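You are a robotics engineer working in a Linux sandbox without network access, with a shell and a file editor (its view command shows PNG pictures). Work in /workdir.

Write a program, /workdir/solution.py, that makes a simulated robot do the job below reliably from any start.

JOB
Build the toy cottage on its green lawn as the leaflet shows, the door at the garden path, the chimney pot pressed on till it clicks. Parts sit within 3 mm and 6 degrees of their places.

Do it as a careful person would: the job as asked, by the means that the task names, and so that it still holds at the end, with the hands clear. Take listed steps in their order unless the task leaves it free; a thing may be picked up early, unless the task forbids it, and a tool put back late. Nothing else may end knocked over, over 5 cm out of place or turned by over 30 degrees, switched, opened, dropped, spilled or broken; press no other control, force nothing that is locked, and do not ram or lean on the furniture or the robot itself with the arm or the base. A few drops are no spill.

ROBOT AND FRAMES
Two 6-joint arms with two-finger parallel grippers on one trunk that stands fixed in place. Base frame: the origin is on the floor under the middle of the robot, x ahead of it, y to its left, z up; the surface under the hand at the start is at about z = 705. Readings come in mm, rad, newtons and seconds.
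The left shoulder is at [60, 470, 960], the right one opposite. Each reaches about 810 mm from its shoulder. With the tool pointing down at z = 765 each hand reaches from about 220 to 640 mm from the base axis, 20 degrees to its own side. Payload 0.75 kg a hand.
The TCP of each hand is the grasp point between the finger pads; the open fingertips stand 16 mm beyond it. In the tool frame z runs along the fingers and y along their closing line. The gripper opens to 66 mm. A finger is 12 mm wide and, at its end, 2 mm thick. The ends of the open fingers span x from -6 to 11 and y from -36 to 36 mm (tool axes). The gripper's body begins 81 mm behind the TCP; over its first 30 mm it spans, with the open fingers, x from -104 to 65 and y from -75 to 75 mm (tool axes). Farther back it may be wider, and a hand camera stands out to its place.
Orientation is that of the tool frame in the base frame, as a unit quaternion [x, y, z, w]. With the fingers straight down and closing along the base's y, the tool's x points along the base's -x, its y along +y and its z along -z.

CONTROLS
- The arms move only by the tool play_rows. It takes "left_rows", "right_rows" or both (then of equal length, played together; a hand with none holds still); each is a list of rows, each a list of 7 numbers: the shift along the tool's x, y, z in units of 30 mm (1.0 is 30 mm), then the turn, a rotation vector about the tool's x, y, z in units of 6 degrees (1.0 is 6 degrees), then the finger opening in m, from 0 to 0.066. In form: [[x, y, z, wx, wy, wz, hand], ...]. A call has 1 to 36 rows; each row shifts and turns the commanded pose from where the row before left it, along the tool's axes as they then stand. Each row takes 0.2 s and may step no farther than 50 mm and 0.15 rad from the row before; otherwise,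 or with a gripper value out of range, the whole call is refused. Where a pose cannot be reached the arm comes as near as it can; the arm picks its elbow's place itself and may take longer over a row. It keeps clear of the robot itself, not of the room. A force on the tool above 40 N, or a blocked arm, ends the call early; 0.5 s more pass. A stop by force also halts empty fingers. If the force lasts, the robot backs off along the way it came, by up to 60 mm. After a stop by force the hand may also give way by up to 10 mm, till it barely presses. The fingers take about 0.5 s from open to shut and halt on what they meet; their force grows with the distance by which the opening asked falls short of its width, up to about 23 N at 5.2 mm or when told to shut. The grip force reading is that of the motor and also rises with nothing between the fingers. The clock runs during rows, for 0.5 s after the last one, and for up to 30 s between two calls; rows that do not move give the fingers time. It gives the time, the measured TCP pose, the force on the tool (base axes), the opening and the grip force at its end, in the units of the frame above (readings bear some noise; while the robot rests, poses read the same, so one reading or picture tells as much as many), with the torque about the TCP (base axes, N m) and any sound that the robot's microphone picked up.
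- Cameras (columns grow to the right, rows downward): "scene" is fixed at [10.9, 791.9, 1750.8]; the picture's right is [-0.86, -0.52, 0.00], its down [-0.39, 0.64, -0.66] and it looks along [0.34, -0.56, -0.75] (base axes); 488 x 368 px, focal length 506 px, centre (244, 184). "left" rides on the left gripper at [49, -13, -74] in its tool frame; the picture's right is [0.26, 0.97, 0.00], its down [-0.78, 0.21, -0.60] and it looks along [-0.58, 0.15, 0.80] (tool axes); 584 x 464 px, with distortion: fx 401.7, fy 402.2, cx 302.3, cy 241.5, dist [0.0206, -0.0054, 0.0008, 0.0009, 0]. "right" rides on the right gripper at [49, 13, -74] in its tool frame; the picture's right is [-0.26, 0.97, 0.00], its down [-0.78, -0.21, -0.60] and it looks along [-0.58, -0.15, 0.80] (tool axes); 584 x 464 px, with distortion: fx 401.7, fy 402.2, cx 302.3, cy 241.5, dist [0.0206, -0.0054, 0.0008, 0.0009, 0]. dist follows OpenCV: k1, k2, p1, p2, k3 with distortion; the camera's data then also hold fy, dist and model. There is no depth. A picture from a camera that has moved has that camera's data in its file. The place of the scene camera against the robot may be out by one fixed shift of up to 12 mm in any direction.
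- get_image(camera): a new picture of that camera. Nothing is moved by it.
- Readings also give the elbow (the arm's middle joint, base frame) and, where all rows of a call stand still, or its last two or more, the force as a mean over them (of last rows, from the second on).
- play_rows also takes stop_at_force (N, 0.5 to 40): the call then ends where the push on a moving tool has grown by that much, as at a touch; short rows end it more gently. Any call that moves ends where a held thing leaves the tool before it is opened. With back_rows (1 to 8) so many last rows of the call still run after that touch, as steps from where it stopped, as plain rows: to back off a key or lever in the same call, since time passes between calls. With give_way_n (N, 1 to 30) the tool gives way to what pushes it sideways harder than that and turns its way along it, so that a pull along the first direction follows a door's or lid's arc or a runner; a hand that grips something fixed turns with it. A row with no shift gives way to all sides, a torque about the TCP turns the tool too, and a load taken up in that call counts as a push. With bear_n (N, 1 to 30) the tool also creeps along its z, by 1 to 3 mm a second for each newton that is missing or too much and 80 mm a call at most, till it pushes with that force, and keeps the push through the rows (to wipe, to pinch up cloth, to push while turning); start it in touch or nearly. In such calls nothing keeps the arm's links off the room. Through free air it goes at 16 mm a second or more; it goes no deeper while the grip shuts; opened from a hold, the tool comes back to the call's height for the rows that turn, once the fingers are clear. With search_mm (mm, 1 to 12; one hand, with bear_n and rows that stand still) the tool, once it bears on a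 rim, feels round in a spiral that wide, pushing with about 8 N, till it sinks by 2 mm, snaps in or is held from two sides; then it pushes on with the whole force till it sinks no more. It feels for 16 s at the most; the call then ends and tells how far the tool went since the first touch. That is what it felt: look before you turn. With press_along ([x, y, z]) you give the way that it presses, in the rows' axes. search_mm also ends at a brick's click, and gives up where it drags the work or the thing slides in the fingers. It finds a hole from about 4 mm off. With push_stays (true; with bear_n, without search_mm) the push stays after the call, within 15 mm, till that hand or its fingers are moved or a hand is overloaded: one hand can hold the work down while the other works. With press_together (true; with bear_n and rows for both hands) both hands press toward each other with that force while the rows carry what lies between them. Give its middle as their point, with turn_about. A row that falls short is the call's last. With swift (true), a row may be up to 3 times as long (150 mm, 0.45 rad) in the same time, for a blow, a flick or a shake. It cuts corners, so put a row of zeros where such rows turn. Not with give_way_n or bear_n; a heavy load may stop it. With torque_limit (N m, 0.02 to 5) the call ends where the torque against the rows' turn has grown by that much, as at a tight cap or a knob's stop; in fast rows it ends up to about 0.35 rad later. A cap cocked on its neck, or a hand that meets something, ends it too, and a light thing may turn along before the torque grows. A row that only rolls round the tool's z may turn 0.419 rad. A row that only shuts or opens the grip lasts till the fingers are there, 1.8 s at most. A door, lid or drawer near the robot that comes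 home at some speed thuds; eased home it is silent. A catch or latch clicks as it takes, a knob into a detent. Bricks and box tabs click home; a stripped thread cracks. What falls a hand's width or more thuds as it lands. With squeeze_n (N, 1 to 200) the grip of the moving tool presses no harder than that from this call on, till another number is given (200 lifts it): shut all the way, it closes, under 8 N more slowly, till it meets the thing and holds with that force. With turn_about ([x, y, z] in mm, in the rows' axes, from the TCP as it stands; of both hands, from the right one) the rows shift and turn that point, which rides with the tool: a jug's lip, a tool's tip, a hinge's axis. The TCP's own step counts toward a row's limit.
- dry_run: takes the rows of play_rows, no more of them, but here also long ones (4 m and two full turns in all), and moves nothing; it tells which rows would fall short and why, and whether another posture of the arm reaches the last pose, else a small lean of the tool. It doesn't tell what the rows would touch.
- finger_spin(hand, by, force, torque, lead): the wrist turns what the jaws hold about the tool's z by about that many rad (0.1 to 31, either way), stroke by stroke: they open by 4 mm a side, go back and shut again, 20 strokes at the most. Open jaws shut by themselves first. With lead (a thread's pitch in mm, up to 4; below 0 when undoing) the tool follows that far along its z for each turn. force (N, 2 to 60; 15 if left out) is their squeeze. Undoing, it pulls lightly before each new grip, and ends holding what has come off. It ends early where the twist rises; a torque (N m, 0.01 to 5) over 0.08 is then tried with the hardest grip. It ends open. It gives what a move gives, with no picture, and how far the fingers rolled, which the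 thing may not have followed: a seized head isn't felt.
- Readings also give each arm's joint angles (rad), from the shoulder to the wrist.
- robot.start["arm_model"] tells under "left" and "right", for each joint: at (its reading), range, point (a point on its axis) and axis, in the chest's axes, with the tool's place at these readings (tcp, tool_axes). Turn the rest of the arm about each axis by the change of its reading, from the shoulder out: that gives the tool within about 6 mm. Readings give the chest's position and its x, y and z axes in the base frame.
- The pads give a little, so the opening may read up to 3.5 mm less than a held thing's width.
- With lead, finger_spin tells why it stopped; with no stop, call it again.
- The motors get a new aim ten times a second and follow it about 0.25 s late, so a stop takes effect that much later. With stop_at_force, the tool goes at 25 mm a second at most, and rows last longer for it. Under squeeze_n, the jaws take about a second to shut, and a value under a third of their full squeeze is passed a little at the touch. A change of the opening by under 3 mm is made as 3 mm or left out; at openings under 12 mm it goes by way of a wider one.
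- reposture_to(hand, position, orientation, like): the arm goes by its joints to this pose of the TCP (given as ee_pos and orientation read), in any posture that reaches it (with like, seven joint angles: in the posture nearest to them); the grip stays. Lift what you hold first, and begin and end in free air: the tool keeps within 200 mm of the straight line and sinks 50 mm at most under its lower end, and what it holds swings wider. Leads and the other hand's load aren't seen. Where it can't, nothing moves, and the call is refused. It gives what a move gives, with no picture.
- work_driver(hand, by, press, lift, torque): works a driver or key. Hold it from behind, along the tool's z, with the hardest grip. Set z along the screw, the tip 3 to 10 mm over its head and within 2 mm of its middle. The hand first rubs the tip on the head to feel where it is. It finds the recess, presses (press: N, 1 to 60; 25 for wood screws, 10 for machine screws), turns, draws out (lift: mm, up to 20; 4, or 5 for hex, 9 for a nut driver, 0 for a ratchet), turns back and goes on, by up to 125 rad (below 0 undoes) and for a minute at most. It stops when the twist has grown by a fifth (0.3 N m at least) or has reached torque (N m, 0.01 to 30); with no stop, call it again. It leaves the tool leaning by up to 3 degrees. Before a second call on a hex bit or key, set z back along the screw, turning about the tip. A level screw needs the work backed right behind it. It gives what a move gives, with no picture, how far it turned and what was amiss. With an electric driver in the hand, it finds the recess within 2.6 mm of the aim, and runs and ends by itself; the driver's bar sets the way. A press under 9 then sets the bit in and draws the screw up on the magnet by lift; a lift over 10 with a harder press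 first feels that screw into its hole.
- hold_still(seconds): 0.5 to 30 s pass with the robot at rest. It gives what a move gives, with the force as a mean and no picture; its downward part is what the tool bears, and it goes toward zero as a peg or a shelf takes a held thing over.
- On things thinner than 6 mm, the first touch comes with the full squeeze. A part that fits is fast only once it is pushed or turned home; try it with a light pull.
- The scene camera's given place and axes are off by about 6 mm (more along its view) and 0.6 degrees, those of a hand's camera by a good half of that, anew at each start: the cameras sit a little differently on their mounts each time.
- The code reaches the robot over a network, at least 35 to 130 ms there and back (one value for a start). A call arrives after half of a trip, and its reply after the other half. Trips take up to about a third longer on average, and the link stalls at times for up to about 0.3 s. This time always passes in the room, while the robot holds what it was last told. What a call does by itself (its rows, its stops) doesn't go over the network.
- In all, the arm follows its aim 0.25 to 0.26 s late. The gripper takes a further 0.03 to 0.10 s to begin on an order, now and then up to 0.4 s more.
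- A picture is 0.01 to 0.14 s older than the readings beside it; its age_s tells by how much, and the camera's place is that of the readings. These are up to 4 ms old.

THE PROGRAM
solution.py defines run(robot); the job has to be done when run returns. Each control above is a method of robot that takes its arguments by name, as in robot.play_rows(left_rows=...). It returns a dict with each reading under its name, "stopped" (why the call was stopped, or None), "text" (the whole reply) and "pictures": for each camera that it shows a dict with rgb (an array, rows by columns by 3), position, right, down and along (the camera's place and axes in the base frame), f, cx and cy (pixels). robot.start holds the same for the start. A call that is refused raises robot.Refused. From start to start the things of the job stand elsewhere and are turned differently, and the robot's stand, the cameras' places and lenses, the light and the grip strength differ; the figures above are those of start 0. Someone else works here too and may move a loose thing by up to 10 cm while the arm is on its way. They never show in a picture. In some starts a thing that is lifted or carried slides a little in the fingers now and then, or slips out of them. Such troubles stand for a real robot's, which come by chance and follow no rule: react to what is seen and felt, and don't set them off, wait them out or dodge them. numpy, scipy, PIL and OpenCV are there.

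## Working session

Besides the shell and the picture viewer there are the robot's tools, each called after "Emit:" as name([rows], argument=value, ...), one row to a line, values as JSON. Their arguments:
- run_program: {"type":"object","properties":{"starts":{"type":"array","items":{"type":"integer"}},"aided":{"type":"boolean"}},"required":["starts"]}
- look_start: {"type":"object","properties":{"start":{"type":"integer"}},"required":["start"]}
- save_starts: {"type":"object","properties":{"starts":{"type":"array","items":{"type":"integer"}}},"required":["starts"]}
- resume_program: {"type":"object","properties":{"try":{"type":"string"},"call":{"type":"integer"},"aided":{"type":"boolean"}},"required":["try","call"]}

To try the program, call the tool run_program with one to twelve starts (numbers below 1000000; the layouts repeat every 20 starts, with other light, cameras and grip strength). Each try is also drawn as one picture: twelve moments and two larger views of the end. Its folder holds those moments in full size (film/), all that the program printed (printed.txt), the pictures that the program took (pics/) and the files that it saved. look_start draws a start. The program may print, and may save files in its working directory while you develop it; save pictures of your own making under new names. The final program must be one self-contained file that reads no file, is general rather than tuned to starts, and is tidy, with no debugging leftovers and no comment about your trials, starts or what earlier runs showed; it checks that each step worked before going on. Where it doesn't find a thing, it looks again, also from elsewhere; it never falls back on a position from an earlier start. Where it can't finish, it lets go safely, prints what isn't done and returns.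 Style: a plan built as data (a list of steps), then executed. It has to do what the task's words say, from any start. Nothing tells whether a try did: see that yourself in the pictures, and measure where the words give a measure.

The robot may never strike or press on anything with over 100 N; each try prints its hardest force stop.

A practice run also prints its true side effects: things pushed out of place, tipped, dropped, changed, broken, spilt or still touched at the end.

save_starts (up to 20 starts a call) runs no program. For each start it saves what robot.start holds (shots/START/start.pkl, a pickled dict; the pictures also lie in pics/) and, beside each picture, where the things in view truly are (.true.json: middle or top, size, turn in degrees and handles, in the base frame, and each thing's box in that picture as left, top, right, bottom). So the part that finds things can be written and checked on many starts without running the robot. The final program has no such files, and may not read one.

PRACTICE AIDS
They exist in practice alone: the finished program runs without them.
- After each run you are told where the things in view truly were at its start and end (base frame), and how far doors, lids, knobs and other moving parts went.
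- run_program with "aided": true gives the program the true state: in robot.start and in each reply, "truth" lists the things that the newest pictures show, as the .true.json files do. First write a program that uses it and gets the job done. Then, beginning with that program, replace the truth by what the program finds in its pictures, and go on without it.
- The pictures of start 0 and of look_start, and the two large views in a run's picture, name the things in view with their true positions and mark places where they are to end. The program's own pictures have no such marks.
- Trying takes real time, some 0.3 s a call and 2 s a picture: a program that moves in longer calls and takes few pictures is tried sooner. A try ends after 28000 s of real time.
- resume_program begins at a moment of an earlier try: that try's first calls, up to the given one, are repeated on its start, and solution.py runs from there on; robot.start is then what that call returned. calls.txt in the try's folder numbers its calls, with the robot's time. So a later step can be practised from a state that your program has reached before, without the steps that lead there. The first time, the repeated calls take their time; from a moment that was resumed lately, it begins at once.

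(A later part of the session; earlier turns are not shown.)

View /workdir/runs/074_start8037/film.png

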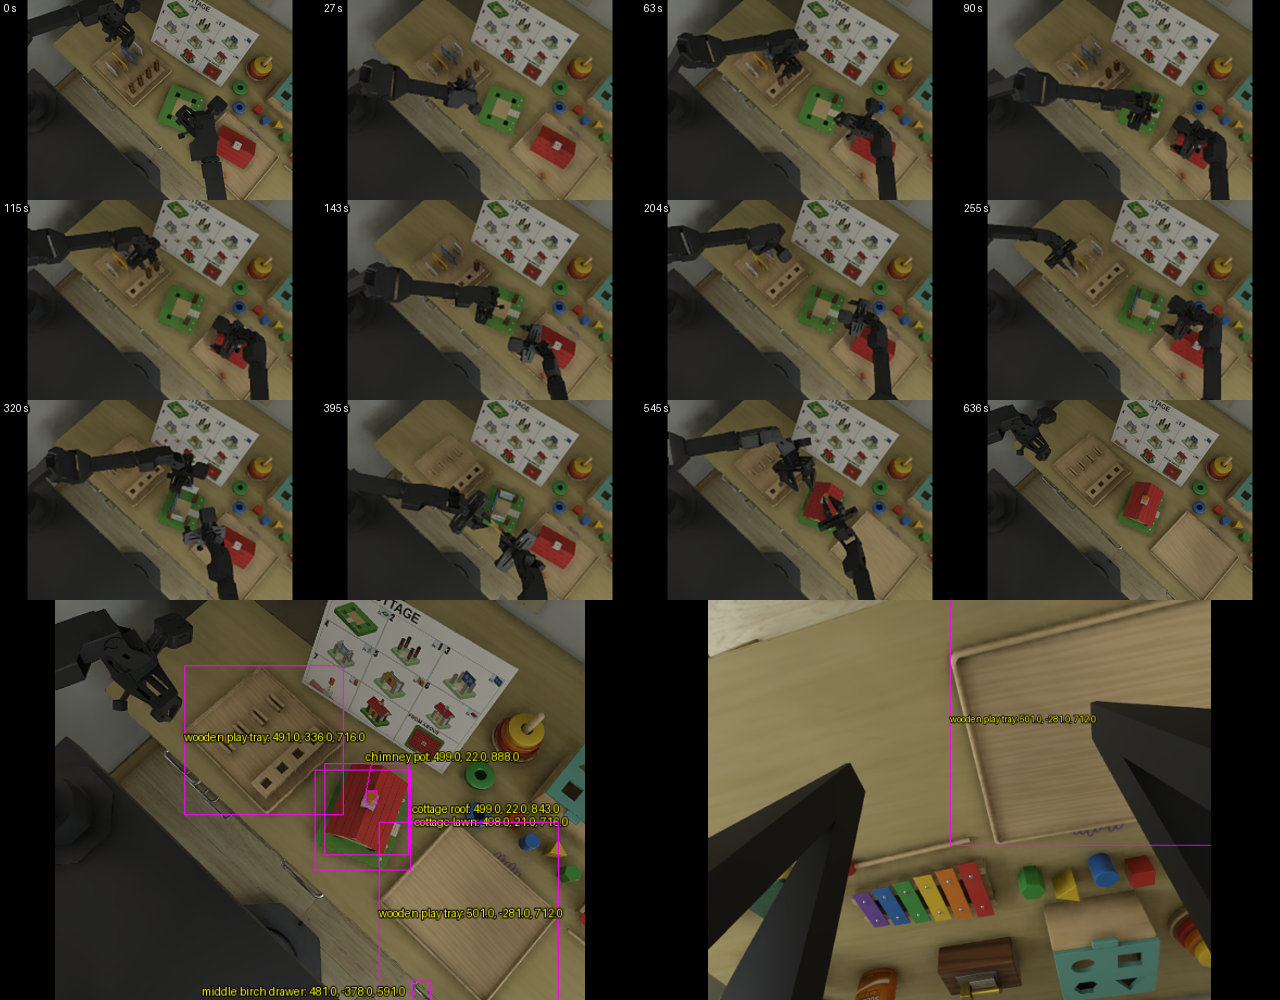

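View /workdir/runs/074_start8021/film.png

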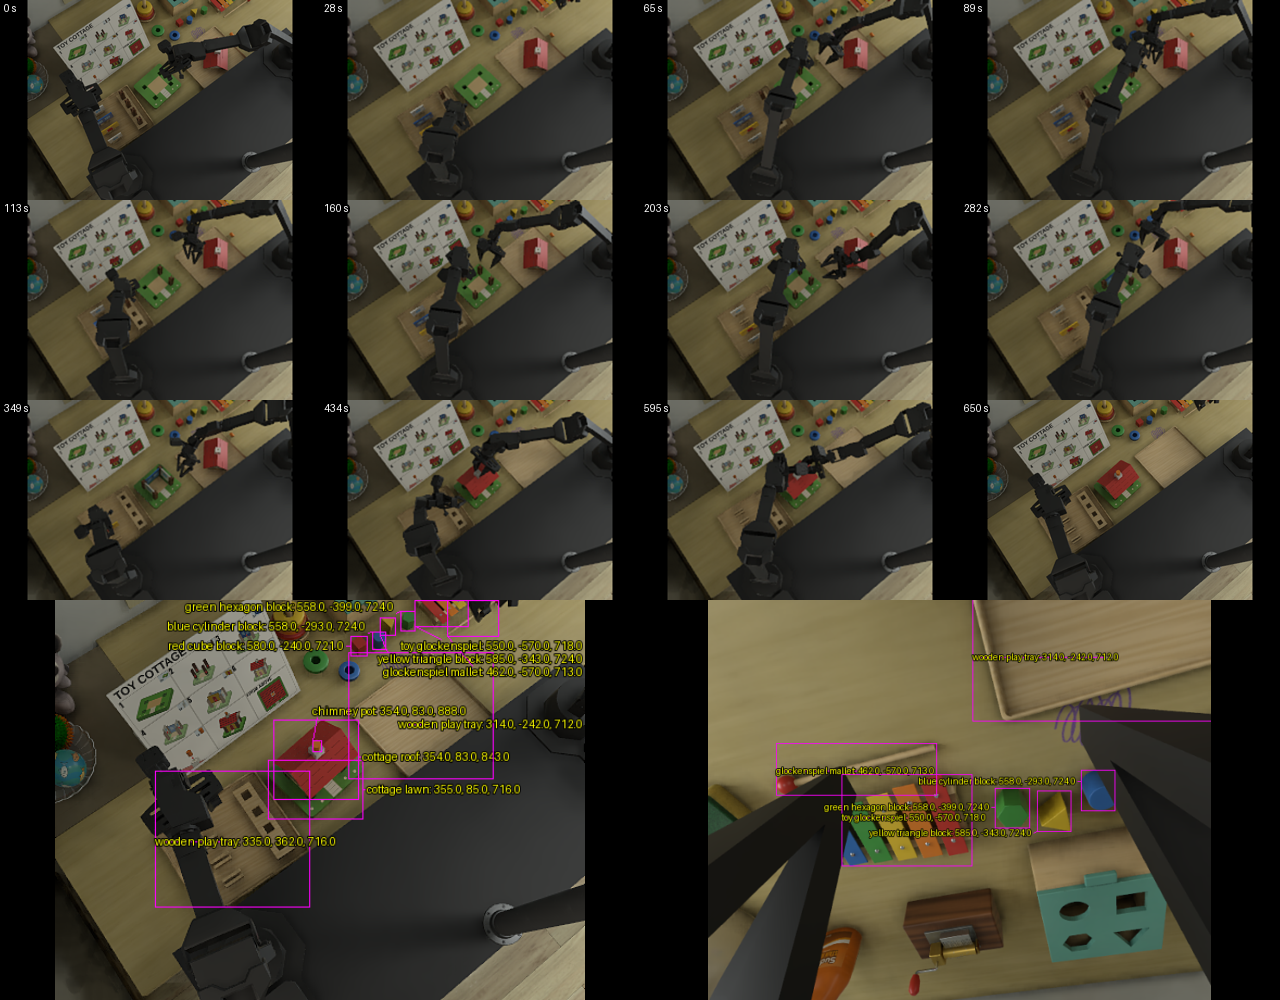

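```bash
cd /workdir && md5sum solution.py runs/074_start8037/solution.py runs/067_start8011/solution.py; grep -n -i "stop\|thud\|snap\|left the" runs/074_start8037/calls.txt runs/074_start8021/calls.txt | head; for d in runs/067_* runs/074_*; do echo "$d: $(tr '\n' '|' < $d/printed.txt | cut -c1-200)"; done; ls runs/074_start8029/pics | tail -60 | grep png | tr '\n' ' '
```

```text
aec08aa4b0d73ff5e85ac6b15312da6b  solution.py
aec08aa4b0d73ff5e85ac6b15312da6b  runs/074_start8037/solution.py
aec08aa4b0d73ff5e85ac6b15312da6b  runs/067_start8011/solution.py
runs/067_start8011: pot: the pot is not where it was|The cottage is built.|
runs/067_start8012: The cottage is built.|
runs/067_start8013: The cottage is built.|
runs/067_start8014: roof: the roof has not gone in|The cottage is built.|
runs/067_start8015: Gave up: the rack is nowhere to be seen.|Not done: find the rack; find the roof; find the lawn; stand post 1 in a socket; stand post 2 in a socket; stand post 3 in a socket; stand post 4 in a socket; 
runs/067_start8016: The cottage is built.|
runs/067_start8017: white panel: the white panel has missed a groove|yellow panel: the yellow panel has missed a groove|yellow panel: the yellow panel has missed a groove|The cottage is built.|
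runs/067_start8018: The cottage is built.|
runs/067_start8019: The cottage is built.|
runs/067_start8020: post: the post has not gone in|The cottage is built.|
runs/074_start8021: pot: the pot is caught|pot: the pot is caught|The cottage is built.|
runs/074_start8022: The cottage is built.|
runs/074_start8023: The cottage is built.|
runs/074_start8024: The cottage is built.|
runs/074_start8025: The cottage is built.|
runs/074_start8026: The cottage is built.|
runs/074_start8027: The cottage is built.|
runs/074_start8028: The cottage is built.|
runs/074_start8029: pot: the pot is not where it was|The cottage is built.|
runs/074_start8030: blue panel: the blue panel has missed a groove|pot: the pot is not where it was|The cottage is built.|
runs/074_start8035: blue panel: the blue panel has not gone in|The cottage is built.|
runs/074_start8037: roof: the right arm was stopped: stopped in row 7 (right hand): the held thing left the tool; the commanded pose is now the measured one|The cottage is built.|
468_left.png 470_right.png 471_left.png 476_right.png 477_left.png 486_right.png 487_left.png 491_left.png 492_right.png 495_right.png 497_right.png 499_right.png 502_right.png 505_right.png 507_right.png 510_right.png 514_right.png 518_right.png 527_right.png 528_left.png 530_right.png 531_left.png 534_right.png 535_left.png 545_right.png 546_left.png 562_left.png 563_right.png 569_left.png 570_right.png 
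```

```bash
cd /workdir && for d in 067_start8011 074_start8030; do ls runs/$d/pics | grep png | tail -34 | tr '\n' ' '; echo; done; python3 - <<'EOF'
from PIL import Image, ImageDraw
import glob,os,re
W=Image.new('RGB',(292*6,232*6))
for r,d in enumerate(('074_start8029','067_start8011','074_start8030')):
    fs=sorted(glob.glob(f'/workdir/runs/{d}/pics/*.png'))
    # longest late run of single-camera pictures
    cams=[f.split('_')[-1] for f in fs]; best=(0,0)
    i=len(fs)-45
    while i<len(fs):
        j=i
        while j<len(fs) and cams[j]==cams[i]: j+=1
        best=max(best,(j-i,i)); i=j
    for k,f in enumerate(fs[best[1]:best[1]+12]):
        im=Image.open(f).convert('RGB').point(lambda v:min(255,int(v*1.6))).resize((292,232)); ImageDraw.Draw(im).text((3,3),d[-4:]+' '+os.path.basename(f),fill=(255,255,0))
        W.paste(im,(292*(k%6),232*(2*r+k//6)))
W.save('/workdir/v/m1.png')
EOF
```

```text
465_left.png 468_right.png 472_right.png 477_right.png 489_right.png 490_left.png 492_right.png 493_left.png 495_right.png 496_left.png 502_right.png 503_left.png 506_left.png 507_right.png 510_right.png 513_right.png 516_right.png 519_right.png 521_right.png 525_right.png 527_right.png 533_right.png 542_right.png 543_left.png 545_right.png 546_left.png 552_right.png 553_left.png 562_right.png 563_left.png 583_left.png 584_right.png 593_left.png 594_right.png 
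430_left.png 436_right.png 438_right.png 443_right.png 451_right.png 452_left.png 454_right.png 455_left.png 460_right.png 461_left.png 470_right.png 471_left.png 474_left.png 475_right.png 478_right.png 480_right.png 483_right.png 487_right.png 489_right.png 493_right.png 495_right.png 502_right.png 512_right.png 513_left.png 515_right.png 516_left.png 519_right.png 520_left.png 525_right.png 526_left.png 539_left.png 540_right.png 547_left.png 548_right.png 
```

View /workdir/v/m1.png

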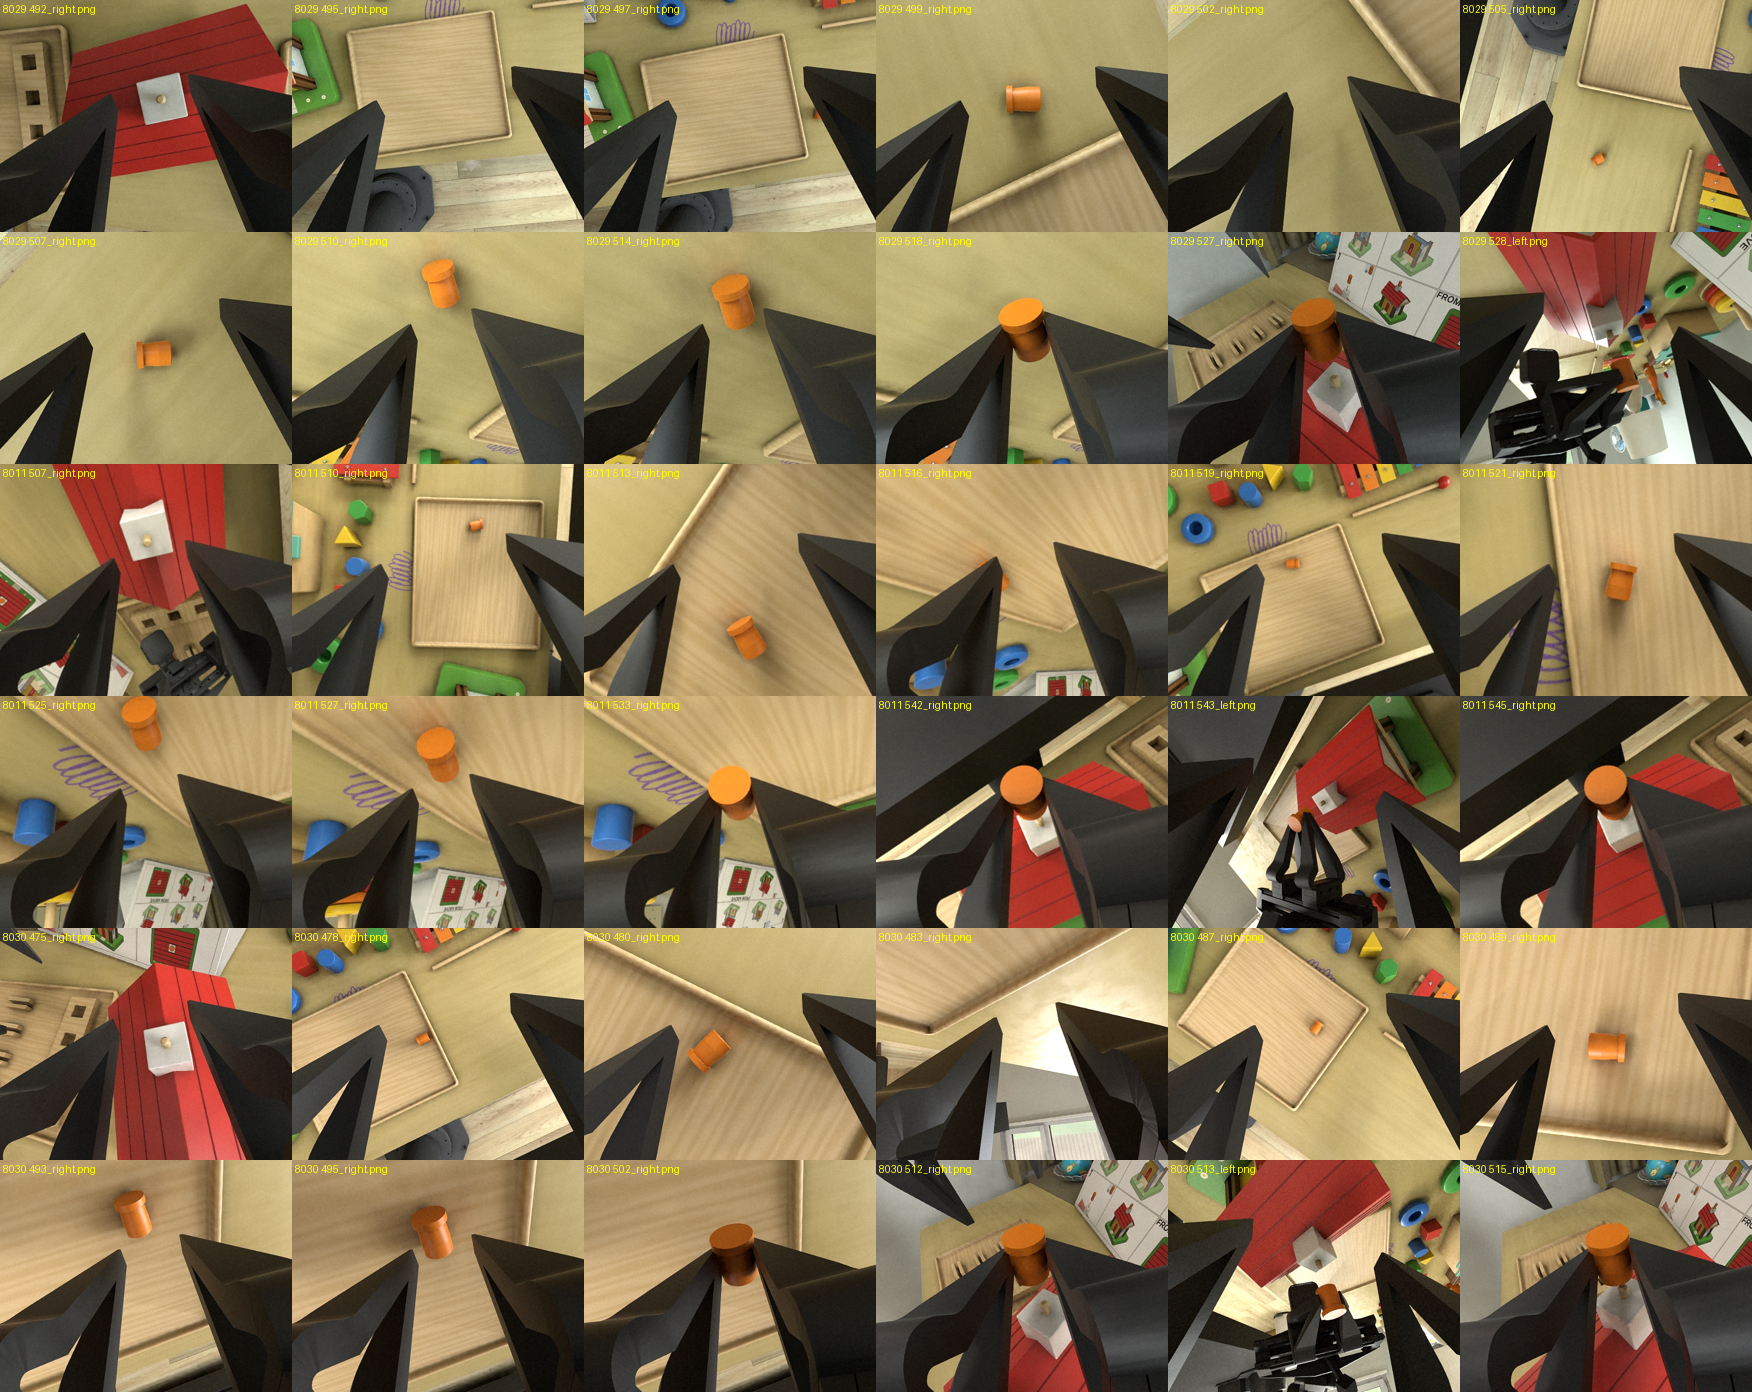

